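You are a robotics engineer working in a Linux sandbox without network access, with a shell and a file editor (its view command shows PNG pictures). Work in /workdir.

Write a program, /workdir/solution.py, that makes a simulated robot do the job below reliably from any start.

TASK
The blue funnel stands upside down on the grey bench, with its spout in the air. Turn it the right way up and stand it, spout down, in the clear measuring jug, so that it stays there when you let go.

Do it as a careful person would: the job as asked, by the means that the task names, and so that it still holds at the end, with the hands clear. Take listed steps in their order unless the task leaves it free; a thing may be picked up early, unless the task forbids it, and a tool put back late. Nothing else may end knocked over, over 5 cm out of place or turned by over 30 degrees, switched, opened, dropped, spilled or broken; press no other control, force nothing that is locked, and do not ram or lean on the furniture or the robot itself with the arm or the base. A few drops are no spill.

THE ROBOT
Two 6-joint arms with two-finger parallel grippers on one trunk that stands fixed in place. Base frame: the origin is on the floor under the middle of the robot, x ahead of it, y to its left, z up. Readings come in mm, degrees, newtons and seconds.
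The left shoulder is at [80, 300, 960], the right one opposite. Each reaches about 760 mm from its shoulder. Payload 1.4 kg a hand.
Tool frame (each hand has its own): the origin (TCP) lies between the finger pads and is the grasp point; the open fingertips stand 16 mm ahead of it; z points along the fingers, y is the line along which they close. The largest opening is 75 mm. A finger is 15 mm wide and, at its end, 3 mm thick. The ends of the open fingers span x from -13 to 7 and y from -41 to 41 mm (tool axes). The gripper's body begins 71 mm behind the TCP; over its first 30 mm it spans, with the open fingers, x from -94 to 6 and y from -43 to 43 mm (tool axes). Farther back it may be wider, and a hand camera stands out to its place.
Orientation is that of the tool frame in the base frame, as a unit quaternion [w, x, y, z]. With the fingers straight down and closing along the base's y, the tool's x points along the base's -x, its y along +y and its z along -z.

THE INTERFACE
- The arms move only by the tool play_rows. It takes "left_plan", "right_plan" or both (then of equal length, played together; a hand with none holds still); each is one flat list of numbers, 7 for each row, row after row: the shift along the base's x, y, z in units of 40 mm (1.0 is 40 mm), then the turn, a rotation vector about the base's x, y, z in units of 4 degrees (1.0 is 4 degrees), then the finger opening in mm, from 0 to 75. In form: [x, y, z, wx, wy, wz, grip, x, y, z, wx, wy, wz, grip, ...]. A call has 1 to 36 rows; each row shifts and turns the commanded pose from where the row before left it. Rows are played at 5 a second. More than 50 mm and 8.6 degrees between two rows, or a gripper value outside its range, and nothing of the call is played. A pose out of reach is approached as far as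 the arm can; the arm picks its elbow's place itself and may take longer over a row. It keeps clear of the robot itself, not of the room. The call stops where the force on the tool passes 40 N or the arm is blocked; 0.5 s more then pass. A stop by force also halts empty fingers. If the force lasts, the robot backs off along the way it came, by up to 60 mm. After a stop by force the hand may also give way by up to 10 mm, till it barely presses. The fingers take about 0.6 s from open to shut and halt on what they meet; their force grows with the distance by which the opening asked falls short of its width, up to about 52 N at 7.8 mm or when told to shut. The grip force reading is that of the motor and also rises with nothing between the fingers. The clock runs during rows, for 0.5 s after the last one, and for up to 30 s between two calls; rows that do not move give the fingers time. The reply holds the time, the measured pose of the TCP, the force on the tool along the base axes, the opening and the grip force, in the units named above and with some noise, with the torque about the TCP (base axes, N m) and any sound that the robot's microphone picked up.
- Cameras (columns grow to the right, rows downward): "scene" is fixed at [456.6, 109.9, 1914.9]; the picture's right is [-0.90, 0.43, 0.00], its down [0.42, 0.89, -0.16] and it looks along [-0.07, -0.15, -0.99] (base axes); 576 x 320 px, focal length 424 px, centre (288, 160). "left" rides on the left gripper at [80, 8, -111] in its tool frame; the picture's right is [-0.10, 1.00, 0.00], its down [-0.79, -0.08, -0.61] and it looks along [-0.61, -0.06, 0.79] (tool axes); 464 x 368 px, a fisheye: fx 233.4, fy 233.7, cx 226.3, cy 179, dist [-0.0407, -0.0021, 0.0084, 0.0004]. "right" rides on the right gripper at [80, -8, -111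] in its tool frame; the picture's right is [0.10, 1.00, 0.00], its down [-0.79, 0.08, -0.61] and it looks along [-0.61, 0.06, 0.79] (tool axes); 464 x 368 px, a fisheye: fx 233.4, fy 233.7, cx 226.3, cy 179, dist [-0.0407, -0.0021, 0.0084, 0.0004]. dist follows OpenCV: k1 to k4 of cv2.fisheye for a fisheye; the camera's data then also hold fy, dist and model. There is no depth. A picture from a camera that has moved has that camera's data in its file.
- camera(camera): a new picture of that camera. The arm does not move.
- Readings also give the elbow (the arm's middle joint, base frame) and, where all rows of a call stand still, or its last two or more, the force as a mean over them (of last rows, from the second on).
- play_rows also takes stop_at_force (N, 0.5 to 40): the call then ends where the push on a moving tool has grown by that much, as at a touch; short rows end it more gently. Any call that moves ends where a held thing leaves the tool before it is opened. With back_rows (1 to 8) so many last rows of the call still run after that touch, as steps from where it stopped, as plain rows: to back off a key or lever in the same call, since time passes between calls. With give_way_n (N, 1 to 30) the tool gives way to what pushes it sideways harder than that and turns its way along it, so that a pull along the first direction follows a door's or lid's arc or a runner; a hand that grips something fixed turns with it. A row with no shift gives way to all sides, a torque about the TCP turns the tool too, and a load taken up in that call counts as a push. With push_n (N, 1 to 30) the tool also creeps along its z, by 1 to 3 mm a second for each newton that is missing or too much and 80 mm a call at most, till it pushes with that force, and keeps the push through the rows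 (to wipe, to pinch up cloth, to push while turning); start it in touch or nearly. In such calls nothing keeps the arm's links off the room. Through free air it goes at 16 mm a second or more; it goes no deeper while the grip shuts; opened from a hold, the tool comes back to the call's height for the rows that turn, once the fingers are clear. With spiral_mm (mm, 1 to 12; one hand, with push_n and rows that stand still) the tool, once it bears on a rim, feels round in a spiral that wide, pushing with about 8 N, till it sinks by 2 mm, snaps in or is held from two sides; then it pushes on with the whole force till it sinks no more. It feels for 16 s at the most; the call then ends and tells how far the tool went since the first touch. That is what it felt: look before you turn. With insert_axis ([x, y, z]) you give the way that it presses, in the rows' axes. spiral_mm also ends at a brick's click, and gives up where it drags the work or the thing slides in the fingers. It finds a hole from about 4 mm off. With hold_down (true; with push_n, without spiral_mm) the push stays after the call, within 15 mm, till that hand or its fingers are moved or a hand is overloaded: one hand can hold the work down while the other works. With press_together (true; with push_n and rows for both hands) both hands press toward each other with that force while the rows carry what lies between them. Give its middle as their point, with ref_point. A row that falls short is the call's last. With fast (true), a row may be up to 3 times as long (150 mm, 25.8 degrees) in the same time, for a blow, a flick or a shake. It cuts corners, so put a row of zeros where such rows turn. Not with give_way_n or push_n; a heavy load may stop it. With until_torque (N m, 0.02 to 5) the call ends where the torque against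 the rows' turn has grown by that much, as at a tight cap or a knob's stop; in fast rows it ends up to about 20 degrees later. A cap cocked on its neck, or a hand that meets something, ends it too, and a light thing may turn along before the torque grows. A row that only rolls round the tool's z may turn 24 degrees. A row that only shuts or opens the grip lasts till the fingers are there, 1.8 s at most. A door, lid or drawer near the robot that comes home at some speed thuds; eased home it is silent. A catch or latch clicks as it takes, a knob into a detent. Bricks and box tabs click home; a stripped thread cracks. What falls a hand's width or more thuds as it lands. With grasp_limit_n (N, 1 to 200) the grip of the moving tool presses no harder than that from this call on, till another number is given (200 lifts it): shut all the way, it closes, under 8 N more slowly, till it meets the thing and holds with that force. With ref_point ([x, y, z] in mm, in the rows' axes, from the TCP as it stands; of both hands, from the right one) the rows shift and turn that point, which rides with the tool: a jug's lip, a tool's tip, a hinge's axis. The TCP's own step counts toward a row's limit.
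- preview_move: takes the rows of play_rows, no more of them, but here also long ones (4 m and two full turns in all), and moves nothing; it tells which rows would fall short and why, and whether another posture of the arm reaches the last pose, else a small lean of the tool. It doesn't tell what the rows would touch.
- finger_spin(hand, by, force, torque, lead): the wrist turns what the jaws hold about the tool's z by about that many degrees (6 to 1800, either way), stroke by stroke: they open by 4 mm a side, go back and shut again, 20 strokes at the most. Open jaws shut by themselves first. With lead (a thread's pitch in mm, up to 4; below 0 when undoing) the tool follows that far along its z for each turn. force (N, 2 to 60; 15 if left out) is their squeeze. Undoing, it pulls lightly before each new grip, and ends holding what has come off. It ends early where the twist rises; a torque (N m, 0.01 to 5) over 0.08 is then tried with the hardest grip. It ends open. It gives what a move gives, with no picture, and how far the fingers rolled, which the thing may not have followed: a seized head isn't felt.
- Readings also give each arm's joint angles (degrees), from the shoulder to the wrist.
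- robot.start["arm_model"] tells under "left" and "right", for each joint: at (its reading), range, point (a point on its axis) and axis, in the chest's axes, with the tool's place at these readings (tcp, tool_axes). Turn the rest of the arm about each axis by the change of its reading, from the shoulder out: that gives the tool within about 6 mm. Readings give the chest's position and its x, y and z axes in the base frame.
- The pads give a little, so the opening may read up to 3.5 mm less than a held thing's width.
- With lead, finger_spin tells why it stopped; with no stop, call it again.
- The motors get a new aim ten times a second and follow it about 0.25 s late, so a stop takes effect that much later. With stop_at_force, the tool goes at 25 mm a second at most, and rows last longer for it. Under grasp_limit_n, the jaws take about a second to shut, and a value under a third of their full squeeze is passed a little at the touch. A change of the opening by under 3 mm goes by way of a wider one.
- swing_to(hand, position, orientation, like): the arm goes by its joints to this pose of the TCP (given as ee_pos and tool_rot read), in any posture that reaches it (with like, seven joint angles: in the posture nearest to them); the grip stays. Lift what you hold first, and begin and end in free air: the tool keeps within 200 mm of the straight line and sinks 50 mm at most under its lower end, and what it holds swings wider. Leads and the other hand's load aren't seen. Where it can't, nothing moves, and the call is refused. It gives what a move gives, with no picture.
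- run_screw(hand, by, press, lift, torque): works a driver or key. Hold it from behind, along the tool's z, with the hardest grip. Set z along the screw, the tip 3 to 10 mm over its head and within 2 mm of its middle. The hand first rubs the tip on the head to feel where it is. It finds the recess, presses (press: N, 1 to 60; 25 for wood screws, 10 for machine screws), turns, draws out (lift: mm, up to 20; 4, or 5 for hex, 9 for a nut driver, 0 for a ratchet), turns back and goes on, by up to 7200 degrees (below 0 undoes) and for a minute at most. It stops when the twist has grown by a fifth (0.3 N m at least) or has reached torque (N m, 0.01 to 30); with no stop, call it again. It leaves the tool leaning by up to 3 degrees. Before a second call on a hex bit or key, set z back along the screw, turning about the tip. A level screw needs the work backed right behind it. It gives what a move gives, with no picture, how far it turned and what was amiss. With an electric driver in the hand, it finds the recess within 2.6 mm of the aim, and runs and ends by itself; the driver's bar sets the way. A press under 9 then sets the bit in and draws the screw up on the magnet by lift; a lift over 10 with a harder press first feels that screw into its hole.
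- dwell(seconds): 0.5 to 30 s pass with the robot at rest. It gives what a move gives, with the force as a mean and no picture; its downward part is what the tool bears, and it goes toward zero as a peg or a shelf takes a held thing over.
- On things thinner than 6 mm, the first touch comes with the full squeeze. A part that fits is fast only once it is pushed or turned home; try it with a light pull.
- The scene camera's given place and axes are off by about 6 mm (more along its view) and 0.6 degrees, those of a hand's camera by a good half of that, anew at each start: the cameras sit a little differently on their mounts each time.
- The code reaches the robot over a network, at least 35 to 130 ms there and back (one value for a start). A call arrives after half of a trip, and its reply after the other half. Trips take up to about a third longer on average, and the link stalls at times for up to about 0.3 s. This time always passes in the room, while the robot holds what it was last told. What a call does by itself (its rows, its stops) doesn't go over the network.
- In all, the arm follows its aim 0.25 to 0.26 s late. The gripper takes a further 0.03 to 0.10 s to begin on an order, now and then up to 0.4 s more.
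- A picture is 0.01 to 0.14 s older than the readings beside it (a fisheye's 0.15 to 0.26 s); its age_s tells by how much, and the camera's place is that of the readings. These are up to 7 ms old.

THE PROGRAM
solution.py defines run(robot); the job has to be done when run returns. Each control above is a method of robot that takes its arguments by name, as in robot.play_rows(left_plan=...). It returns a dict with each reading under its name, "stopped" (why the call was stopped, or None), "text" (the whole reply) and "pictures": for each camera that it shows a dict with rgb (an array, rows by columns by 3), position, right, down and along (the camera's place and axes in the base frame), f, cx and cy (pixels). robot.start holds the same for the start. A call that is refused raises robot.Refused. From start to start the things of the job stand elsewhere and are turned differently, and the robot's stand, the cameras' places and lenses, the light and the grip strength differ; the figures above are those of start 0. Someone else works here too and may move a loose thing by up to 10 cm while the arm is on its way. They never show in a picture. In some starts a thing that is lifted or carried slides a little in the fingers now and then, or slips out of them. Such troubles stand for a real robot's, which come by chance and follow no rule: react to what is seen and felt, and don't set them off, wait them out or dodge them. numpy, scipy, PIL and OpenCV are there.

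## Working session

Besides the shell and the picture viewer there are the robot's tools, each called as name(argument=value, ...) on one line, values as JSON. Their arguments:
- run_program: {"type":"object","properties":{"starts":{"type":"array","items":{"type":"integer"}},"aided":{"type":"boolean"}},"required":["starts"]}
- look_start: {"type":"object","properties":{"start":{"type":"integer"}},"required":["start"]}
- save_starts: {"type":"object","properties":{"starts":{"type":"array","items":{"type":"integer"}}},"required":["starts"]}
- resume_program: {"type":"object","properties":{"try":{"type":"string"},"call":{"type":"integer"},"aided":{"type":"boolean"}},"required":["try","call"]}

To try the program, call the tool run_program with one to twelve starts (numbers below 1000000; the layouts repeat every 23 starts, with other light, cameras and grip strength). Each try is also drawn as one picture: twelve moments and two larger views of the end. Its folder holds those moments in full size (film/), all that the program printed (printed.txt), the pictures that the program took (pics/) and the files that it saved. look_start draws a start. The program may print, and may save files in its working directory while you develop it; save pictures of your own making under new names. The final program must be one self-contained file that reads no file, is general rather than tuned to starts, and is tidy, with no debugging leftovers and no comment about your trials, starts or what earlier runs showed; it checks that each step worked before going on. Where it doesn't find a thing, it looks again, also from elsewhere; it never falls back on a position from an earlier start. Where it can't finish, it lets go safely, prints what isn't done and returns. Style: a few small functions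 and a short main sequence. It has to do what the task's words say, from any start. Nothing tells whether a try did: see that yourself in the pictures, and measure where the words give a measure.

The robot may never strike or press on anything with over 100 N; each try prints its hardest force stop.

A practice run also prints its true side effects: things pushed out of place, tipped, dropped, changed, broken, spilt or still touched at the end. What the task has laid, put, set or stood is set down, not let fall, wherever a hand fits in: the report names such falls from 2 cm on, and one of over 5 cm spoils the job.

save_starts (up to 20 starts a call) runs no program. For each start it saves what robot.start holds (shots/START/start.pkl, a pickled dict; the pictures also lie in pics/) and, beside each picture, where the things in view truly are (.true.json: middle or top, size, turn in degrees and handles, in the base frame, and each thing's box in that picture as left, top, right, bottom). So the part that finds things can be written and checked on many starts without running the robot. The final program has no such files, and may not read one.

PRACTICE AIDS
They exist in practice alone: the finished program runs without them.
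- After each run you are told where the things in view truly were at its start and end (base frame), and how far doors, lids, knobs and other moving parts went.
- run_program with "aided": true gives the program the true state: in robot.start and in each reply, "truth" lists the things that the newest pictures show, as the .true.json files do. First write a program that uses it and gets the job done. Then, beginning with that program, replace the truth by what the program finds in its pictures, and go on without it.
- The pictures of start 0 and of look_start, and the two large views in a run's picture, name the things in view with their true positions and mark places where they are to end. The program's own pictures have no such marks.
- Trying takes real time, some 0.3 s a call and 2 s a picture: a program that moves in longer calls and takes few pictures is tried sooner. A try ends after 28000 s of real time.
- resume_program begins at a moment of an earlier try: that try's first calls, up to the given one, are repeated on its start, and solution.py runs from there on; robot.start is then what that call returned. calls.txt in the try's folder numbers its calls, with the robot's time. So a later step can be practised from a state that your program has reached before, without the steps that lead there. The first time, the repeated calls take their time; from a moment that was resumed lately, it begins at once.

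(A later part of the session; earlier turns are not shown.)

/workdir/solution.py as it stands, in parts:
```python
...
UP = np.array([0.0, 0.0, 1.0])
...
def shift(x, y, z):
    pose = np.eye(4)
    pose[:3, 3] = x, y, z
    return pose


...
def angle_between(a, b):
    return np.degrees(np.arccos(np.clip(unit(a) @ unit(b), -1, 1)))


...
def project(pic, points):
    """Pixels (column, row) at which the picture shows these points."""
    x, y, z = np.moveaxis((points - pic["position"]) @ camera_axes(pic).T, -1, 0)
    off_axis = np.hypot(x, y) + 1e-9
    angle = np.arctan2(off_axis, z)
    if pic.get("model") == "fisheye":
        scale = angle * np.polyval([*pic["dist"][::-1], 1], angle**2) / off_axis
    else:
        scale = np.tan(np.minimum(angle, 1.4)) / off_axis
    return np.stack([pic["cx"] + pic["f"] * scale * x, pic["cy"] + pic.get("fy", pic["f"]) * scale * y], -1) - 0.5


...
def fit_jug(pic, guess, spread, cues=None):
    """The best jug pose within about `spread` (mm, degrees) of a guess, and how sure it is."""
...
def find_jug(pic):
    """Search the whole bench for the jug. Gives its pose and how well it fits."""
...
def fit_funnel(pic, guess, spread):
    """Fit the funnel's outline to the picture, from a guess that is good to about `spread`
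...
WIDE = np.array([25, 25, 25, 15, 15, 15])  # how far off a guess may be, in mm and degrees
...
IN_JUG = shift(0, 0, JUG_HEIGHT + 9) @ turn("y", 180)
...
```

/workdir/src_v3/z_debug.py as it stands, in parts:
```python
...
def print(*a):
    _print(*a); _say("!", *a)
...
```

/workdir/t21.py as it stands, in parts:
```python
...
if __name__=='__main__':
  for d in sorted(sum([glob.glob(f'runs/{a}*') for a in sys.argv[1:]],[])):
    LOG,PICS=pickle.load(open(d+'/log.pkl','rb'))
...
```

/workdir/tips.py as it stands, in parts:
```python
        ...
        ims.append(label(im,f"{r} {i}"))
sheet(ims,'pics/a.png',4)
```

View /workdir/runs/039_start207/film.png

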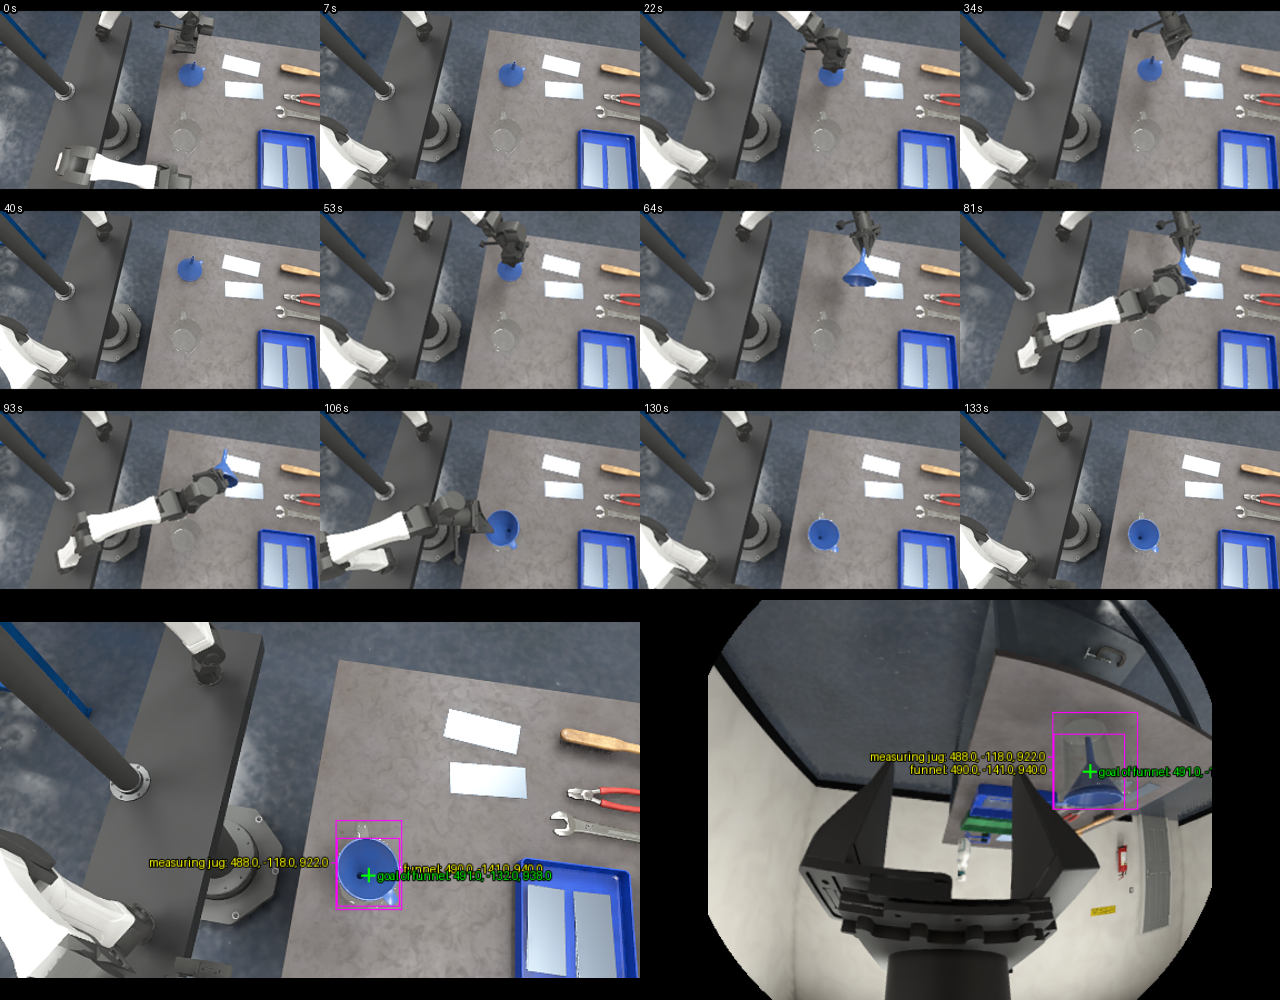

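```bash
cd /workdir && ls runs/039_start207 runs/039_start207/pics runs/039_start207/film | tr '\n' ' ' | cut -c1-1500; echo; cat runs/039_start207/calls.txt | tr '\n' ';' | cut -c1-700
```

```text
runs/039_start207: calls.txt film film.png pics printed.txt solution.py  runs/039_start207/film: 00_0s.png 01_7s.png 02_22s.png 03_34s.png 04_40s.png 05_53s.png 06_64s.png 07_81s.png 08_93s.png 09_106s.png 10_130s.png 11_133s.png  runs/039_start207/pics: 000_left.json 000_left.png 000_right.json 000_right.png 000_scene.json 000_scene.png 004_scene.json 004_scene.png 005_scene.json 005_scene.png 007_left.json 007_left.png 011_left.json 011_left.png 014_left.json 014_left.png 019_left.json 019_left.png 022_left.json 022_left.png 030_scene.json 030_scene.png 031_scene.json 031_scene.png 033_left.json 033_left.png 037_left.json 037_left.png 039_left.json 039_left.png 044_left.json 044_left.png 047_left.json 047_left.png 050_left.json 050_left.png 053_right.json 053_right.png 056_right.json 056_right.png 060_right.json 060_right.png 066_right.json 066_right.png 072_right.json 072_right.png 075_right.json 075_right.png 077_right.json 077_right.png 082_right.json 082_right.png 086_right.json 086_right.png 090_right.json 090_right.png 093_right.json 093_right.png 096_right.json 096_right.png 101_scene.json 101_scene.png 

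1 3.6 s play_rows;2 7.3 s play_rows;3 7.3 s camera;4 9.4 s camera;5 13.2 s play_rows;6 13.2 s camera;7 15.3 s play_rows;8 16.9 s play_rows;9 16.9 s camera;10 18.8 s play_rows;11 20.1 s play_rows;12 20.1 s camera;13 22.2 s play_rows;14 23.5 s play_rows;15 25.3 s play_rows;16 25.3 s camera;17 27.5 s play_rows;18 27.6 s camera;19 30.5 s play_rows;20 31.6 s dwell;21 33.7 s play_rows;22 36.1 s play_rows;23 39.9 s play_rows;24 39.9 s camera;25 41.8 s camera;26 45.3 s play_rows;27 45.3 s camera;28 47.4 s play_rows;29 49.0 s play_rows;30 49.0 s camera;31 50.8 s play_rows;32 50.8 s camera;33 52.9 s play_rows;34 54.2 s play_rows;35 56.0 s play_rows;36 56.0 s camera;37 58.2 s play_rows;38 58.2 s camera
```

run_program(starts=[212,213,214,215,216,217,218,219,220,221,222,223])

```text
start 212: the program ran to its end; ended at 104 s after 61 calls; force stops 0; side effects: none; picture: runs/040_start212/film.png
truly, at the start (base frame, mm): funnel middle [482.0, 192.0, 912.0], turned -69.0 degrees; measuring jug middle [586.0, -126.0, 922.0], turned -153.0 degrees; steel coupon middle [770.0, 210.0, 851.0], turned 174.0 degrees; steel coupon middle [790.0, 90.0, 851.0], turned -175.0 degrees
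truly, at the end (base frame, mm): funnel middle [607.0, -110.0, 943.0], turned 65.0 degrees; measuring jug middle [586.0, -126.0, 922.0], turned -153.0 degrees
Done: the funnel stands in the jug.

start 213: the program ran to its end; ended at 108 s after 60 calls; force stops 0; side effects: none; picture: runs/040_start213/film.png
truly, at the start (base frame, mm): funnel middle [444.0, 95.0, 912.0], turned -73.0 degrees; measuring jug middle [513.0, -315.0, 922.0], turned -49.0 degrees; steel coupon middle [720.0, 160.0, 851.0], turned 174.0 degrees; safety drawer middle [708.0, 122.0, 734.0], slid to 0.0 (shut 0.0, open 400.0); steel coupon middle [740.0, 40.0, 851.0], turned -175.0 degrees
truly, at the end (base frame, mm): funnel middle [522.0, -289.0, 942.0], turned 81.0 degrees; measuring jug middle [513.0, -315.0, 922.0], turned -49.0 degrees
truly, parts that move: safety drawer slides from 0 (shut) to 400 (open) mm: 0 at the start, 0 to 0 on the way, 0 at the end
Done: the funnel stands in the jug.

start 214: the program ran to its end; ended at 99 s after 56 calls; force stops 0; side effects: none; picture: runs/040_start214/film.png
truly, at the start (base frame, mm): funnel middle [536.0, 56.0, 912.0], turned -115.0 degrees; measuring jug middle [551.0, -161.0, 922.0], turned 78.0 degrees; steel coupon middle [770.0, 260.0, 851.0], turned 174.0 degrees; steel coupon middle [790.0, 140.0, 851.0], turned -175.0 degrees
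truly, at the end (base frame, mm): funnel middle [559.0, -163.0, 943.0], turned 82.0 degrees; measuring jug middle [551.0, -161.0, 922.0], turned 78.0 degrees
Done: the funnel stands in the jug.

start 215: the program ran to its end; ended at 102 s after 57 calls; force stops 0; side effects: none; picture: runs/040_start215/film.png
truly, at the start (base frame, mm): funnel middle [549.0, 213.0, 912.0], turned 165.0 degrees; measuring jug middle [609.0, -168.0, 922.0], turned -4.0 degrees; steel coupon middle [770.0, 260.0, 851.0], turned 174.0 degrees; steel coupon middle [790.0, 140.0, 851.0], turned -175.0 degrees
truly, at the end (base frame, mm): funnel middle [599.0, -170.0, 942.0], turned -117.0 degrees; measuring jug middle [609.0, -168.0, 922.0], turned -4.0 degrees
Done: the funnel stands in the jug.

start 216: the program ran to its end; ended at 99 s after 55 calls; force stops 0; side effects: none; picture: runs/040_start216/film.png
truly, at the start (base frame, mm): funnel middle [528.0, 173.0, 912.0], turned -89.0 degrees; measuring jug middle [519.0, -101.0, 922.0], turned 170.0 degrees; steel coupon middle [720.0, 260.0, 851.0], turned 174.0 degrees; steel coupon middle [740.0, 140.0, 851.0], turned -175.0 degrees
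truly, at the end (base frame, mm): funnel middle [538.0, -73.0, 941.0], turned 92.0 degrees; measuring jug middle [519.0, -101.0, 922.0], turned 170.0 degrees
Done: the funnel stands in the jug.

start 217: the program ran to its end; ended at 106 s after 61 calls; force stops 0; side effects: none; picture: runs/040_start217/film.png
truly, at the start (base frame, mm): funnel middle [565.0, 234.0, 912.0], turned -75.0 degrees; measuring jug middle [516.0, -73.0, 922.0], turned 154.0 degrees; steel coupon middle [770.0, 260.0, 851.0], turned 174.0 degrees; safety drawer middle [758.0, 222.0, 734.0], slid to 0.0 (shut 0.0, open 400.0); steel coupon middle [790.0, 140.0, 851.0], turned -175.0 degrees
truly, at the end (base frame, mm): funnel middle [530.0, -72.0, 942.0], turned 85.0 degrees; measuring jug middle [516.0, -73.0, 922.0], turned 154.0 degrees
truly, parts that move: safety drawer slides from 0 (shut) to 400 (open) mm: 0 at the start, 0 to 0 on the way, 0 at the end
Done: the funnel stands in the jug.

start 218: the program ran to its end; ended at 110 s after 67 calls; force stops 0; side effects: none; picture: runs/040_start218/film.png
truly, at the start (base frame, mm): funnel middle [635.0, 116.0, 912.0], turned -103.0 degrees; measuring jug middle [615.0, -170.0, 922.0], turned -176.0 degrees; steel coupon middle [820.0, 210.0, 851.0], turned 174.0 degrees
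truly, at the end (base frame, mm): funnel middle [638.0, -156.0, 943.0], turned 76.0 degrees; measuring jug middle [616.0, -170.0, 922.0], turned -176.0 degrees
Done: the funnel stands in the jug.

start 219: the program ran to its end; ended at 97 s after 54 calls; force stops 0; side effects: none; picture: runs/040_start219/film.png
truly, at the start (base frame, mm): funnel middle [572.0, 82.0, 912.0], turned -108.0 degrees; measuring jug middle [675.0, -136.0, 922.0], turned 166.0 degrees; steel coupon middle [770.0, 160.0, 851.0], turned 174.0 degrees; safety drawer middle [758.0, 122.0, 734.0], slid to 0.0 (shut 0.0, open 400.0)
truly, at the end (base frame, mm): funnel middle [704.0, -130.0, 942.0], turned 73.0 degrees; measuring jug middle [675.0, -136.0, 922.0], turned 167.0 degrees
truly, parts that move: safety drawer slides from 0 (shut) to 400 (open) mm: 0 at the start, 0 to 0 on the way, 0 at the end
Done: the funnel stands in the jug.

start 220: the program ran to its end; ended at 116 s after 64 calls; force stops 0; side effects: none; picture: runs/040_start220/film.png
truly, at the start (base frame, mm): funnel middle [453.0, 36.0, 912.0], turned 75.0 degrees; measuring jug middle [472.0, -235.0, 922.0], turned 113.0 degrees; steel coupon middle [720.0, 210.0, 851.0], turned 174.0 degrees; steel coupon middle [740.0, 90.0, 851.0], turned -175.0 degrees
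truly, at the end (base frame, mm): funnel middle [475.0, -255.0, 942.0], turned -96.0 degrees; measuring jug middle [474.0, -236.0, 922.0], turned 114.0 degrees
Trouble in carry_on: the funnel has moved
Done: the funnel stands in the jug.

start 221: the program ran to its end; ended at 111 s after 65 calls; force stops 0; side effects: none; picture: runs/040_start221/film.png
truly, at the start (base frame, mm): funnel middle [466.0, 174.0, 912.0], turned 127.0 degrees; measuring jug middle [507.0, -84.0, 922.0], turned -90.0 degrees; steel coupon middle [720.0, 210.0, 851.0], turned 174.0 degrees; steel coupon middle [740.0, 90.0, 851.0], turned -175.0 degrees
truly, at the end (base frame, mm): funnel middle [510.0, -74.0, 942.0], turned -97.0 degrees; measuring jug middle [508.0, -83.0, 922.0], turned -91.0 degrees
Done: the funnel stands in the jug.

start 222: the program ran to its end; ended at 95 s after 52 calls; force stops 0; side effects: none; picture: runs/040_start222/film.png
truly, at the start (base frame, mm): funnel middle [520.0, 178.0, 912.0], turned -138.0 degrees; measuring jug middle [450.0, -137.0, 922.0], turned -49.0 degrees; steel coupon middle [720.0, 160.0, 851.0], turned 174.0 degrees; safety drawer middle [708.0, 122.0, 734.0], slid to 0.0 (shut 0.0, open 400.0); steel coupon middle [740.0, 40.0, 851.0], turned -175.0 degrees
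truly, at the end (base frame, mm): funnel middle [443.0, -111.0, 940.0], turned 136.0 degrees; measuring jug middle [450.0, -137.0, 922.0], turned -49.0 degrees
truly, parts that move: safety drawer slides from 0 (shut) to 400 (open) mm: 0 at the start, 0 to 0 on the way, 0 at the end
Done: the funnel stands in the jug.

start 223: the program ran to its end; ended at 101 s after 57 calls; force stops 0; side effects: none; picture: runs/040_start223/film.png
truly, at the start (base frame, mm): funnel middle [499.0, 128.0, 912.0], turned -175.0 degrees; measuring jug middle [574.0, -126.0, 922.0], turned 11.0 degrees; steel coupon middle [770.0, 210.0, 851.0], turned 174.0 degrees; safety drawer middle [758.0, 172.0, 734.0], slid to 0.0 (shut 0.0, open 400.0); steel coupon middle [790.0, 90.0, 851.0], turned -175.0 degrees
truly, at the end (base frame, mm): funnel middle [556.0, -120.0, 943.0], turned 131.0 degrees; measuring jug middle [574.0, -126.0, 922.0], turned 11.0 degrees
truly, parts that move: safety drawer slides from 0 (shut) to 400 (open) mm: 0 at the start, 0 to 0 on the way, 0 at the end
Done: the funnel stands in the jug.
```

```bash
cd /workdir && cat > endcheck.py <<'EOF'
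import glob,json,sys,cv2,numpy as np
from solution import *
tiles=[]
for d in sorted(sum([glob.glob(f'runs/{a}*') for a in sys.argv[1:]],[])):
    f=sorted(glob.glob(d+'/pics/*_scene.png'))[-1]; pic=json.load(open(f[:-4]+'.json')); pic['rgb']=cv2.imread(f)[...,::-1]
    pic['position']=np.array(pic['position'])
    first=sorted(glob.glob(d+'/pics/*_scene.png'))[2]; p0=json.load(open(first[:-4]+'.json')); p0['rgb']=cv2.imread(first)[...,::-1]; p0['position']=np.array(p0['position'])
    jug,_=find_jug(p0)
    r=sorted(glob.glob(d+'/pics/*_right.png'))[-1]; pr=json.load(open(r[:-4]+'.json')); pr['rgb']=cv2.imread(r)[...,::-1]; pr['position']=np.array(pr['position'])
    fu,q=max((fit_funnel(pr,shift(0,0,dz)@jug@IN_JUG,WIDE) for dz in(-20,0,20)),key=lambda x:x[1])
    j,_=fit_jug(pr,shift(*(fu[:3,3]-(jug@IN_JUG)[:3,3]))@jug,np.array([6,6,5,3,3,5]))
    print(d[5:],'lean vs jug %.0f vs up %.0f fit %.2f'%(angle_between(fu[:3,2],-j[:3,2]),angle_between(fu[:3,2],-UP),q),end=' | ')
    im=cv2.imread(d+'/film.png')[600:800,900:1220]; cv2.putText(im,d.split('start')[1],(4,20),0,.7,(0,0,255),2); tiles.append(im)
while len(tiles)%4: tiles.append(tiles[0]*0)
cv2.imwrite('pics/a.png',np.vstack([np.hstack(tiles[i:i+4]) for i in range(0,len(tiles),4)]))
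EOF
python3 endcheck.py 039 040
```

```text
039_start200 lean vs jug 9 vs up 8 fit 0.92 | 039_start201 lean vs jug 2 vs up 2 fit 0.86 | 039_start202 lean vs jug 21 vs up 23 fit 0.88 | 039_start203 lean vs jug 11 vs up 10 fit 0.88 | 039_start204 lean vs jug 13 vs up 12 fit 0.82 | 039_start205 lean vs jug 11 vs up 6 fit 0.91 | 039_start206 lean vs jug 10 vs up 7 fit 0.88 | 039_start207 lean vs jug 6 vs up 8 fit 0.82 | 039_start208 lean vs jug 8 vs up 8 fit 0.75 | 039_start209 lean vs jug 9 vs up 9 fit 0.92 | 039_start210 lean vs jug 11 vs up 9 fit 0.91 | 039_start211 lean vs jug 6 vs up 5 fit 0.89 | 040_start212 lean vs jug 4 vs up 3 fit 0.92 | 040_start213 lean vs jug 16 vs up 19 fit 0.82 | 040_start214 lean vs jug 11 vs up 10 fit 0.85 | 040_start215 lean vs jug 8 vs up 10 fit 0.89 | 040_start216 lean vs jug 17 vs up 15 fit 0.91 | 040_start217 lean vs jug 1 vs up 3 fit 0.92 | 040_start218 lean vs jug 8 vs up 11 fit 0.89 | 040_start219 lean vs jug 11 vs up 10 fit 0.87 | 040_start220 lean vs jug 4 vs up 4 fit 0.86 | 040_start221 lean vs jug 4 vs up 3 fit 0.84 | 040_start222 lean vs jug 12 vs up 9 fit 0.87 | 040_start223 lean vs jug 5 vs up 5 fit 0.89 | 
```

View /workdir/pics/a.png

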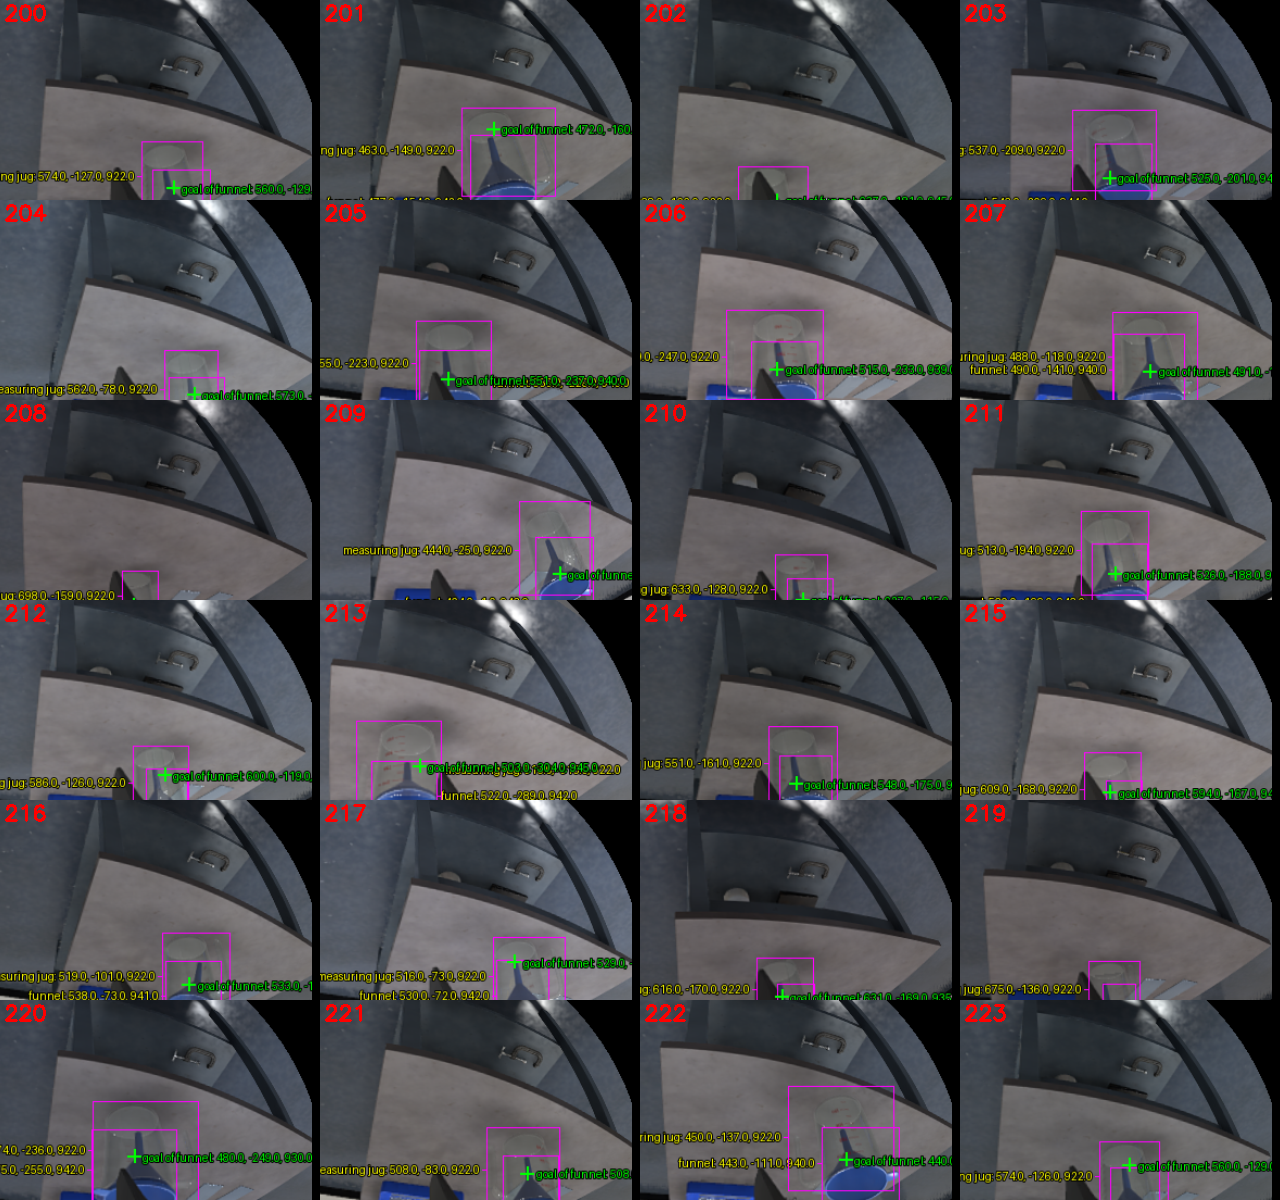

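```bash
cd /workdir && wc -l solution.py && ls && cat src/d_plan.py && cat src/f_steps.py
```

```text
903 solution.py
__pycache__
build.sh
calib.py
calib2.py
crop.py
dev.py
ed.py
endcheck.py
exp.sh
jugtrack.py
kerr.py
kin.py
pics
rel.py
relerr.py
runs
sheet.py
shots
show.py
slides.py
solution.py
src
src_v1
src_v2
src_v3
start0
summ.py
t1.py
t10.py
t11.py
t12.py
t13.py
t14.py
t15.py
t16.py
t17.py
t18.py
t19.py
t2.py
t20.py
t21.py
t22.py
t23.py
t24.py
t25.py
t3.py
t4.py
t5.py
t6.py
t7.py
t8.py
t9.py
test.sh
tests
tips.py
vis.py

# ---------------------------------------------------------------- planning

# Balls (x, y, z, radius in the tool frame) that cover the hand and its camera.
HAND_BALLS = np.array([(-3, 0, 8, 9), (-18, 22, -35, 24), (-18, -22, -35, 24), (-20, 24, -86, 28),
                       (-20, -24, -86, 28), (-68, 24, -86, 28), (-68, -24, -86, 28), (-44, 0, -135, 36),
                       (-44, 0, -185, 48), (30, 0, -130, 14), (80, 0, -113, 25)], float)
FUNNEL_BALLS = np.array([(50 * np.cos(a), 50 * np.sin(a), 4, 9) for a in around(12)]
                        + [(0, 0, 30, 30), (0, 0, 60, 14), (0, 0, 90, 8), (0, 0, 119, 6), (68, 0, 0, 11)])


def moved_balls(pose, balls):
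    return np.column_stack([place(pose, balls[:, :3]), balls[:, 3]])


def room(balls, jug):
    """How far these balls stay from the bench and from the jug with its handle."""
    x, y, z = place(inv(jug), balls[:, :3]).T
    aside = np.minimum(np.hypot(x + 5, y) - JUG_RIM - 7, np.hypot(x - 85, y) - 18)
    return (np.minimum(balls[:, 2] - BENCH, np.maximum(aside, z - JUG_HEIGHT)) - balls[:, 3]).min()


def apart(a, b):
    """The gap between two sets of balls."""
    return (norm(a[:, None, :3] - b[:, :3], axis=2) - a[:, 3:] - b[:, 3]).min()


def spout_grip(azimuth, lean, roll=0):
    """The tool in the funnel's frame, coming at the spout from this azimuth and lean."""
    return shift(0, 0, 95) @ turn("zyz", azimuth, 180 + lean, 180 + roll)


def rim_grip(azimuth, roll=0):
    """The tool in the funnel's frame, astride the rim at this azimuth and along the wall."""
    return turn("z", azimuth) @ shift(57.5, 0, 3) @ turn("yz", -WALL_ANGLE, roll - 90)


RIM_GRIPS = [rim_grip(*way) for way in product(range(40, 330, 10), (0, 180))]
SPOUT_GRIPS = [spout_grip(*way) for way in product(range(0, 360, 10), (40, 50, 60, 70, 80))]
STEEP_GRIPS = [spout_grip(*way) for way in product(range(0, 360, 15), (70, 85, 100, 115), (0, 180))]


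def by_rim(held):
    return inv(held)[2, 3] < 40


def backed(tool, distance):
    return tool @ shift(0, 0, -distance)


def joint_path(hand, begin, end, out, up):
    """Tool poses between two sets of joint angles, arched to the hand's own side and up; None if out of reach."""
    middle = joints_for(hand, shift(0, out * SIDE[hand], up) @ tool_at(hand, (begin + end) / 2))
    if middle is None:
        return None
    arch = middle - (begin + end) / 2
    return [tool_at(hand, begin + s * (end - begin) + 4 * s * (1 - s) * arch) for s in np.linspace(0, 1, 25)]


def lookout(hand, point):
    """A tool pose from which the hand's camera sees the things around this point."""
    poses = [shift(*point) @ turn("zy", bearing(hand, point), slope) @ shift(-reach, 0, 0)
             @ turn("y", 110) @ shift(-80, 0, 111) for reach, slope in ((305, 38), (340, 30), (390, 24))]
    return max(poses, key=lambda pose: min(slack(hand, pose), 8))


def bench_merit(hand, tool, jug):
    """How well a hand can work at this pose on the bench; below zero if it cannot."""
    reach = slack(hand, tool, backed(tool, 60), shift(0, 0, 50) @ tool) - 5
    if reach < 0:
        return reach
    clear = min(room(moved_balls(pose, HAND_BALLS), jug) for pose in (tool, backed(tool, 60))) + 5
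    if clear < 0:
        return clear
    twist = np.abs(joints_for(hand, tool)[4:] - [90, 0]).sum()
    return 60 + min(reach, 15) + min(clear, 45) - 0.1 * twist - 0.3 * angle_between(tool[:3, 2], -UP)


def best_grip(hand, grips, funnel, jug):
    """The merit of the best of these grips on a funnel that rests on the bench, and that grip."""
    return max(((bench_merit(hand, funnel @ grip, jug), grip) for grip in grips), key=itemgetter(0))


def plan_pick(funnel, jug):
    """The hand and the grip with which to take the funnel from the bench."""
    for hand, grips in (("right", RIM_GRIPS), ("left", SPOUT_GRIPS),
                        ("left", RIM_GRIPS + STEEP_GRIPS), ("right", SPOUT_GRIPS + STEEP_GRIPS)):
        merit, grip = best_grip(hand, grips, funnel, jug)
        if merit > 0:
            return hand, grip
    raise Trouble("the funnel is out of reach")


def plan_put_down(hand, held, spots, jug):
    """The tool pose that rests the funnel on one of these spots, if possible so that it is easy to take again."""
    options = []
    for spot, rest in product(spots, resting_poses()):
        funnel = shift(*spot) @ rest
        merit, grip = best_grip(hand, [turn("z", spin) @ inv(held) for spin in range(30, 340, 15)], funnel, jug)
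        if merit > 0:
            again = max(best_grip("right", RIM_GRIPS, funnel, jug)[0], best_grip("left", SPOUT_GRIPS, funnel, jug)[0])
            options.append((merit + 2 * max(again, 0), funnel @ grip))
    if not options:
        raise Trouble("there is no place to put the funnel down")
    return max(options, key=itemgetter(0))[1]


def rim_merit(funnel, azimuth, other_hand, jug):
    """How well the right hand can take the held-out funnel at this azimuth from its tab."""
    poses = [backed(funnel @ rim_grip(azimuth), distance) for distance in (0, 100)]
    balls = np.vstack([moved_balls(pose, HAND_BALLS) for pose in poses])
    off_tab = abs((azimuth + 180) % 360 - 180) - 35
    return min(slack("right", *poses), off_tab, (room(balls, jug) - 20) / 2,
               apart(balls, moved_balls(other_hand, HAND_BALLS)) - 10)


def plan_hand_over(held, jug):
    """Where the left hand should hold out the funnel (None if nowhere), and at which azimuth to take its rim."""
    grip = inv(held)
    options = [(0, None, None)]
    for heading, tilt, spin in product((85, 100, 115), (0, 15), range(70, 180, 15)):
        facing = spin - np.degrees(np.arctan2(-grip[1, 2], -grip[0, 2]))
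        funnel = shift(575, 60, 1105) @ turn("zyz", heading, 90 + tilt, facing)
        reach = slack("left", funnel @ grip, backed(funnel @ grip, 70))
        if reach > 5:
            options += [(min(reach, rim_merit(funnel, azimuth - facing, funnel @ grip, jug)), funnel, azimuth - facing)
                        for azimuth in range(30, 150, 10)]
    return max(options, key=itemgetter(0))[1:]


def over_jug(jug, held, heading, back, height, tilt):
    """The tool pose, pointing along `heading`, that holds the funnel's mouth `height` above the jug's rim,
    `back` toward the hand, and with its far side raised by `tilt`."""
    grip = inv(held)
    mouth = frame(place(jug, [0, 0, JUG_HEIGHT]), jug[:3, 2], turn("z", heading + 180)[:3, 0])
    spin = -np.degrees(np.arctan2(grip[1, 3], grip[0, 3]))
    return mouth @ shift(back, 0, height) @ turn("yxz", tilt, 180, spin) @ grip


def way_into_jug(jug, held, heading, tilt):
    """Tool poses from high over the jug down to where the hand lets go. That is as low as the
    fingertips allow and, for a level funnel, past the middle, as the opening finger draws it back."""
    tips = list(product((-13, 7), (-6, 6), (16,)))
    low = JUG_HEIGHT + 12 - place(over_jug(np.eye(4), held, 0, 0, 0, tilt), tips)[:, 2].min()
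    stages = (45, 180, 42), (32, 125, max(30, tilt + 12)), (10 + tilt / 2, 60, max(12, tilt + 6)), (tilt - 6, low, tilt)
    return [over_jug(jug, held, heading, *stage) for stage in stages]


def plan_seating(jug, held):
    """The heading and the least tilt with which the right hand reaches all the way into the jug."""
    straight = bearing("right", jug[:3, 3])
    options = []
    for aside, tilt in product(range(-40, 41, 10), range(0, 25, 3)):
        poses = way_into_jug(jug, held, straight + aside, tilt)
        reach = slack("right", *poses, backed(poses[-1], 15))
        options.append((min(reach, 8) - 0.05 * abs(aside) - 0.3 * tilt, straight + aside, tilt))
    return max(options)[1:]


# ----------------------------------------------------------------- looking

WIDE = np.array([25, 25, 25, 15, 15, 15])  # how far off a guess may be, in mm and degrees
ROUGH = np.array([25, 25, 25, 5, 5, 5])
LOOSE = np.array([8, 8, 8, 5, 5, 5])
FINE = np.array([8, 8, 8, 2, 2, 2])
IN_JUG = shift(0, 0, JUG_HEIGHT + 9) @ turn("y", 180)


def views(arms):
    """Pictures of the bench, one by one: with the hands parked, then from each hand over the bench."""
    for hand in SIDE:
        arms.park(hand)
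    for camera in ("scene", *SIDE):
        yield arms.look(camera)
    for hand in SIDE:
        arms.travel(hand, lookout(hand, [560, 10 * SIDE[hand], BENCH + 170]))
        pic = arms.look(hand)
        arms.park(hand)
        yield pic


def search(arms, find, sure, name):
    """Try one view after the other until `find` is sure, or else take the best if that is fair."""
    fits = []
    for pic in views(arms):
        fits.append(find(pic))
        if fits[-1][1] > sure:
            break
    pose, fit = max(fits, key=itemgetter(1))
    if fit < 0.7 * sure:
        raise Trouble(f"no camera shows the {name} on the bench")
    return pose


def see_funnel(arms, hand, guess, spread=FINE, least=0.45):
    """The funnel near a guess, by the hand's camera, and the picture. If the fit is
    doubtful, the funnel may have slid or swung about the fingers, so more guesses are tried."""
    pic, tool = arms.look(hand), arms.tool(hand)
    funnel, fit = fit_funnel(pic, guess, spread)
    if fit < 0.7:
        fits = [fit_funnel(pic, tool @ turn(axis, angle) @ inv(tool) @ guess, LOOSE)
                for axis, angle in product("xyz", (-15, 15))] + [fit_funnel(pic, guess, WIDE)]
        funnel, fit = max([(funnel, fit)] + [other for other in fits if other[1] > fit + 0.03], key=itemgetter(1))
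    if fit < least:
        raise Trouble(f"the {hand} camera does not show the funnel where it should be")
    return frame(funnel[:3, 3], funnel[:3, 2], guess[:3, 0]), pic


def see_hold(arms, hand, held):
    """How the funnel sits in the hand, given how it should, and the picture."""
    if not arms.grips_something(hand):
        raise Trouble(f"the funnel is not in the {hand} hand")
    least = 0.45 if by_rim(held) else 0.25  # fingers shut on the spout may hide the bowl
    funnel, pic = see_funnel(arms, hand, arms.tool(hand) @ held, FINE, least)
    return inv(arms.tool(hand)) @ funnel, pic


def check_hold(arms, hand):
    arms.held[hand], pic = see_hold(arms, hand, arms.held[hand])
    return pic


def see_jug(arms, spread):
    """Check the right hand's hold, and the jug below it. Tells how far that is from where it was thought."""
    jug, (outline, edges) = fit_jug(check_hold(arms, "right"), arms.jug, np.array(spread))
    if outline < 0.12 or edges < 0.06:
        return np.inf
    off, arms.jug = distance(jug @ IN_JUG, arms.jug @ IN_JUG), jug
    return off


def stands_in_jug(arms):
    """Whether the funnel is seen mouth up on top of the jug, where a hand has left it."""
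    if arms.held or not arms.been_over_jug:
        return False
    for pic in views(arms):
        funnel, fit = fit_funnel(pic, arms.jug @ IN_JUG, np.array([25, 25, 20, 8, 8, 8]))
        if fit > 0.6 and distance(funnel, arms.jug @ IN_JUG) < 80 and angle_between(funnel[:3, 2], -UP) < 30:
            return True
    arms.been_over_jug = False
    return False


# --------------------------------------------------------------- the steps

def free_hands(arms):
    """Take each hand out of the way that does not have the funnel."""
    arms.reading = arms.robot.dwell(seconds=0.5)
    for hand in SIDE:
        if hand not in arms.held or not arms.grips_something(hand):
            arms.withdraw(hand)


def take(arms, hand, funnel, grip):
    """Go in by the hand's own camera and shut the fingers on the funnel."""
    for gap, allowed in ((65, 45), (30, 20)):
        arms.go(hand, backed(funnel @ grip, gap))
        seen, _ = see_funnel(arms, hand, funnel)
        if distance(seen, funnel) > allowed:
            raise Trouble("the funnel has moved")
        funnel = seen
    arms.opening[hand] = 40
    arms.go(hand, funnel @ grip, 40)
    arms.grip(hand, 0)
    held, _ = see_hold(arms, hand, inv(grip))
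    if np.any(np.abs((held @ grip)[:3, 3]) > [18, 12, 10]):
        raise Trouble(f"the {hand} hand did not get a good hold of the funnel")
    arms.held[hand] = held


def approach(arms, funnel):
    """Choose a hand and a grip, and have that hand's camera bear out where and how the
    funnel rests. If it tells otherwise, choose anew by what it shows."""
    for _ in range(3):
        hand, grip = plan_pick(funnel, arms.jug)
        arms.travel(hand, lookout(hand, place(funnel, [0, 0, 50])))
        pic = arms.look(hand)
        seen, fit = fit_funnel(pic, funnel, ROUGH)
        if fit > 0.7 and distance(seen, funnel) < 55:
            return hand, frame(seen[:3, 3], seen[:3, 2], funnel[:3, 0]), grip
        arms.park(hand)
        funnel, fit = find_funnel(pic)
        if fit < 0.35:
            break
    raise Trouble("the funnel is not where it was seen")


def pick_up(arms):
    funnel = search(arms, find_funnel, 0.8, "funnel")
    arms.jug = search(arms, find_jug, 0.5, "jug")
    if arms.home is None:
        arms.home = funnel[:3, 3]
    hand, funnel, grip = approach(arms, funnel)
    arms.travel(hand, backed(funnel @ grip, 80))
    take(arms, hand, funnel, grip)
    arms.move_by(hand, 50 * UP)
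    check_hold(arms, hand)


def hand_over(arms):
    """Pass the funnel from the left hand, which has its spout, to the right, which takes its rim."""
    funnel, azimuth = plan_hand_over(arms.held["left"], arms.jug)
    if funnel is None:
        return
    arms.travel("left", funnel @ inv(arms.held["left"]))
    check_hold(arms, "left")
    funnel = arms.tool("left") @ arms.held["left"]
    arms.travel("right", backed(funnel @ rim_grip(azimuth), 105))
    seen, pic = see_funnel(arms, "right", funnel, ROUGH)
    if distance(seen, funnel) > 40:  # the arms' readings disagree, so they meet half way
        half = (funnel - seen)[:3, 3] / 2
        arms.move_by("left", half)
        seen, pic = see_funnel(arms, "right", shift(*half) @ seen, ROUGH)
    funnel = with_tab(pic, seen)
    azimuth = max(range(0, 360, 10), key=lambda a: rim_merit(funnel, a, funnel @ inv(arms.held["left"]), arms.jug))
    take(arms, "right", funnel, rim_grip(azimuth))
    arms.withdraw("left")
    check_hold(arms, "right")


def hover_over_jug(arms):
    """Hold the funnel high over the jug, wherever that now is."""
    for _ in range(5):
        held = arms.held["right"]
        arms.travel("right", way_into_jug(arms.jug, held, *plan_seating(arms.jug, held))[0])
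        arms.been_over_jug = True
        off = see_jug(arms, [25, 25, 20, 3, 3, 15])
        if off < 20:
            return
        if off == np.inf:
            arms.jug = search(arms, find_jug, 0.5, "jug")
    raise Trouble("the jug is not found under the hand")


def lower_into_jug(arms):
    """Go down stage by stage, with a look at the funnel and the jug after each; back up if anything is amiss."""
    hover = arms.tool("right")
    plan = plan_seating(arms.jug, arms.held["right"])
    try:
        for stage, near_enough in ((1, 0), (2, 0), (3, 3), (3, 3), (3, 4), (3, 7)):
            arms.go("right", way_into_jug(arms.jug, arms.held["right"], *plan)[stage], 40)
            if see_jug(arms, [5, 5, 4, 1, 1, 2]) > 15:
                raise Trouble("the jug has moved")
            if distance(arms.tool("right"), way_into_jug(arms.jug, arms.held["right"], *plan)[-1]) < near_enough:
                return
        raise Trouble("the funnel could not be lined up with the jug")
    except Trouble:
        arms.go("right", hover)
        raise


def release(arms):
    """Open the fingers while the hand rises, so that the outer one slides out over the jug's rim."""
    tool = arms.tool("right")
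    outward = unit((tool - tool @ arms.held.pop("right"))[:3, 3] * [1, 1, 0])
    arms.play("right", [(-2.4 * tool[:3, 2], np.zeros(3))] * 7, [0, 14, 22, 30, 38, 46, 50])
    arms.move_by("right", 30 * outward + 35 * UP, 40)
    see_funnel(arms, "right", arms.jug @ IN_JUG, LOOSE)
    arms.park("right")


def put_down(arms):
    """Set the funnel on the free bench between its first place and the jug."""
    for hand in list(arms.held):
        spots = [spot for spot in np.linspace(arms.home, arms.jug[:3, 3], 7) if norm(spot - arms.jug[:3, 3]) > 170]
        tool = plan_put_down(hand, arms.held[hand], [(x, y, BENCH) for x, y, _ in spots], arms.jug)
        arms.travel(hand, shift(0, 0, 40) @ tool)
        arms.touch_down(hand)
        arms.withdraw(hand)


def carry_on(arms):
    """Take the job on from wherever it stands."""
    if not arms.held:
        pick_up(arms)
    if "left" in arms.held and not by_rim(arms.held["left"]):
        hand_over(arms)
    if "right" in arms.held and by_rim(arms.held["right"]):
        hover_over_jug(arms)
        lower_into_jug(arms)
        release(arms)
    else:
        put_down(arms)


def tried(step, arms):
    """Do a step; if it goes wrong, say why."""
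    try:
        return step(arms)
    except (Trouble, arms.robot.Refused) as trouble:
        print(f"Trouble in {step.__name__}: {trouble}")


def run(robot):
    arms = Arms(robot)
    for _ in range(8):
        tried(carry_on, arms)
        tried(free_hands, arms)
        if tried(stands_in_jug, arms):
            print("Done: the funnel stands in the jug.")
            return
    tried(put_down, arms)
    print("Not done: the funnel does not stand in the jug" + (", and is still held." if arms.held else "."))
```

```bash
cd /workdir && cat endcheck.py && ls runs | tail -5 && ls runs/039* | head -30 && cat src/e_arm.py
```

```text
import glob,json,sys,cv2,numpy as np
from solution import *
tiles=[]
for d in sorted(sum([glob.glob(f'runs/{a}*') for a in sys.argv[1:]],[])):
    f=sorted(glob.glob(d+'/pics/*_scene.png'))[-1]; pic=json.load(open(f[:-4]+'.json')); pic['rgb']=cv2.imread(f)[...,::-1]
    pic['position']=np.array(pic['position'])
    first=sorted(glob.glob(d+'/pics/*_scene.png'))[2]; p0=json.load(open(first[:-4]+'.json')); p0['rgb']=cv2.imread(first)[...,::-1]; p0['position']=np.array(p0['position'])
    jug,_=find_jug(p0)
    r=sorted(glob.glob(d+'/pics/*_right.png'))[-1]; pr=json.load(open(r[:-4]+'.json')); pr['rgb']=cv2.imread(r)[...,::-1]; pr['position']=np.array(pr['position'])
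    fu,q=max((fit_funnel(pr,shift(0,0,dz)@jug@IN_JUG,WIDE) for dz in(-20,0,20)),key=lambda x:x[1])
    j,_=fit_jug(pr,shift(*(fu[:3,3]-(jug@IN_JUG)[:3,3]))@jug,np.array([6,6,5,3,3,5]))
    print(d[5:],'lean vs jug %.0f vs up %.0f fit %.2f'%(angle_between(fu[:3,2],-j[:3,2]),angle_between(fu[:3,2],-UP),q),end=' | ')
    im=cv2.imread(d+'/film.png')[600:800,900:1220]; cv2.putText(im,d.split('start')[1],(4,20),0,.7,(0,0,255),2); tiles.append(im)
while len(tiles)%4: tiles.append(tiles[0]*0)
cv2.imwrite('pics/a.png',np.vstack([np.hstack(tiles[i:i+4]) for i in range(0,len(tiles),4)]))
040_start219
040_start220
040_start221
040_start222
040_start223
runs/039_start200:
calls.txt
film
film.png
pics
printed.txt
solution.py

runs/039_start201:
calls.txt
film
film.png
pics
printed.txt
solution.py

runs/039_start202:
calls.txt
film
film.png
pics
printed.txt
solution.py

runs/039_start203:
calls.txt
film
film.png
pics
printed.txt


# ------------------------------------------------------------------ moving

PARKED = {hand: shift(270, 390 * side, 1090) @ turn("y", 150) for hand, side in SIDE.items()}


class Arms:
    """The robot with its latest readings, what each hand holds and where things were seen."""

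    def __init__(self, robot):
        self.robot = robot
        self.reading = robot.start
        self.opening = {hand: 75.0 for hand in SIDE}
        self.held = {}  # for a hand that holds the funnel, the funnel's pose in its tool frame
        self.jug = shift(5000, 0, BENCH)  # out of everything's way until it has been seen
        self.home = None  # where the funnel stood at first
        self.been_over_jug = False

    def tool(self, hand):
        w, x, y, z = self.reading[hand + "_tool_rot"]
        pose = shift(*self.reading[hand + "_ee_pos"])
        pose[:3, :3] = Rotation.from_quat([x, y, z, w]).as_matrix()
        return pose

    def grips_something(self, hand):
        return 2 < self.reading[hand + "_opening"] < 25

    def look(self, camera):
        return self.robot.camera(camera=camera)["pictures"][camera]

    def play(self, hand, steps, openings=None):
        """Play steps of (shift, turn); two more rows stand still so that the hand settles."""
        openings = [self.opening[hand]] * len(steps) if openings is None else openings
        self.opening[hand] = openings[-1]
        rows = [[*(move / 40), *(spin / 4), opening] for (move, spin), opening in zip(steps, openings)]
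        rows += [[0] * 6 + [openings[-1]]] * 2
        for k in range(0, len(rows), 36):
            self.reading = self.robot.play_rows(**{hand + "_plan": np.ravel(rows[k:k + 36]).tolist()})
            if self.reading["stopped"]:
                raise Trouble(f"the {hand} hand was stopped: {self.reading['stopped']}")

    def grip(self, hand, opening):
        self.play(hand, np.zeros((3, 2, 3)), [opening] * 3)

    def follow(self, hand, path, speed):
        """Go along a path of poses at about `speed` mm/s, easing in and out."""
        steps = np.array([np.r_[step_between(a, b)] for a, b in zip(path, path[1:])])
        effort = np.maximum(norm(steps[:, :3], axis=1), 5.2 * norm(steps[:, 3:], axis=1))
        count = int(np.ceil(effort.max() * len(steps) / (speed / 5))) + 1
        marks = (1 - np.cos(np.linspace(0, np.pi, count + 1))) / 2 * len(steps)
        index = np.minimum(marks.astype(int), len(steps) - 1)
        poses = [nudged(path[k], steps[k] * (mark - k), 0) for k, mark in zip(index, marks)]
        self.play(hand, [step_between(a, b) for a, b in zip(poses, poses[1:])])

    def move_by(self, hand, offset, speed=60):
        self.follow(hand, [self.tool(hand), shift(*offset) @ self.tool(hand)], speed)

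    def go(self, hand, goal, speed=60):
        """A short straight move, made good where the soft joints fall short."""
        if slack(hand, goal) < -2:
            raise Trouble(f"the {hand} hand cannot reach there")
        for _ in range(3):
            self.follow(hand, [self.tool(hand), goal], speed)
            move, spin = step_between(self.tool(hand), goal)
            if norm(move) < 2 and norm(spin) < 1.5:
                break

    def travel(self, hand, goal):
        """A long move by the joints, arched as far as needed to pass well clear of the bench and the jug."""
        if slack(hand, goal) < -2:
            raise Trouble(f"the {hand} hand cannot reach there")
        balls = HAND_BALLS
        if hand in self.held:
            balls = np.vstack([balls, moved_balls(self.held[hand], FUNNEL_BALLS)])

        def clearance(path):
            rooms = np.array([room(moved_balls(pose, balls), self.jug) for pose in path])
            ramp = 5 * np.arange(len(path))
            wanted = np.minimum(rooms[0] + ramp, rooms[-1] + ramp[::-1]).clip(max=80) - 5
            return (rooms - wanted).clip(max=0).min() + 3 * min(slack(hand, *path[3:-3]), 0)

        ends = np.delete(self.reading[hand + "_joint angles"], 2), joints_for(hand, goal)
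        paths = [joint_path(hand, *ends, *arch) for arch in product((0, 50, 100), range(0, 150, 20))]
        self.follow(hand, max(filter(None, paths), key=clearance), 130)

    def touch_down(self, hand):
        """Sink until the hand feels the bench under what it holds."""
        rows = [0, 0, 0, 0, 0, 0, self.opening[hand]] * 36
        self.reading = self.robot.play_rows(**{hand + "_plan": rows}, push_n=3, insert_axis=[0, 0, -1])

    def park(self, hand):
        """Take the hand off the bench and out of the scene camera's way."""
        if distance(self.tool(hand), PARKED[hand]) > 30:
            self.travel(hand, PARKED[hand])

    def withdraw(self, hand):
        """Open the hand, draw it back along its fingers and off the bench, and park it."""
        self.held.pop(hand, None)
        if self.opening[hand] < 75:
            self.grip(hand, 75)
        if distance(self.tool(hand), PARKED[hand]) > 30:
            self.move_by(hand, -70 * self.tool(hand)[:3, 2])
            if self.tool(hand)[2, 3] < BENCH + 120:
                self.move_by(hand, 80 * UP)
            self.park(hand)
```

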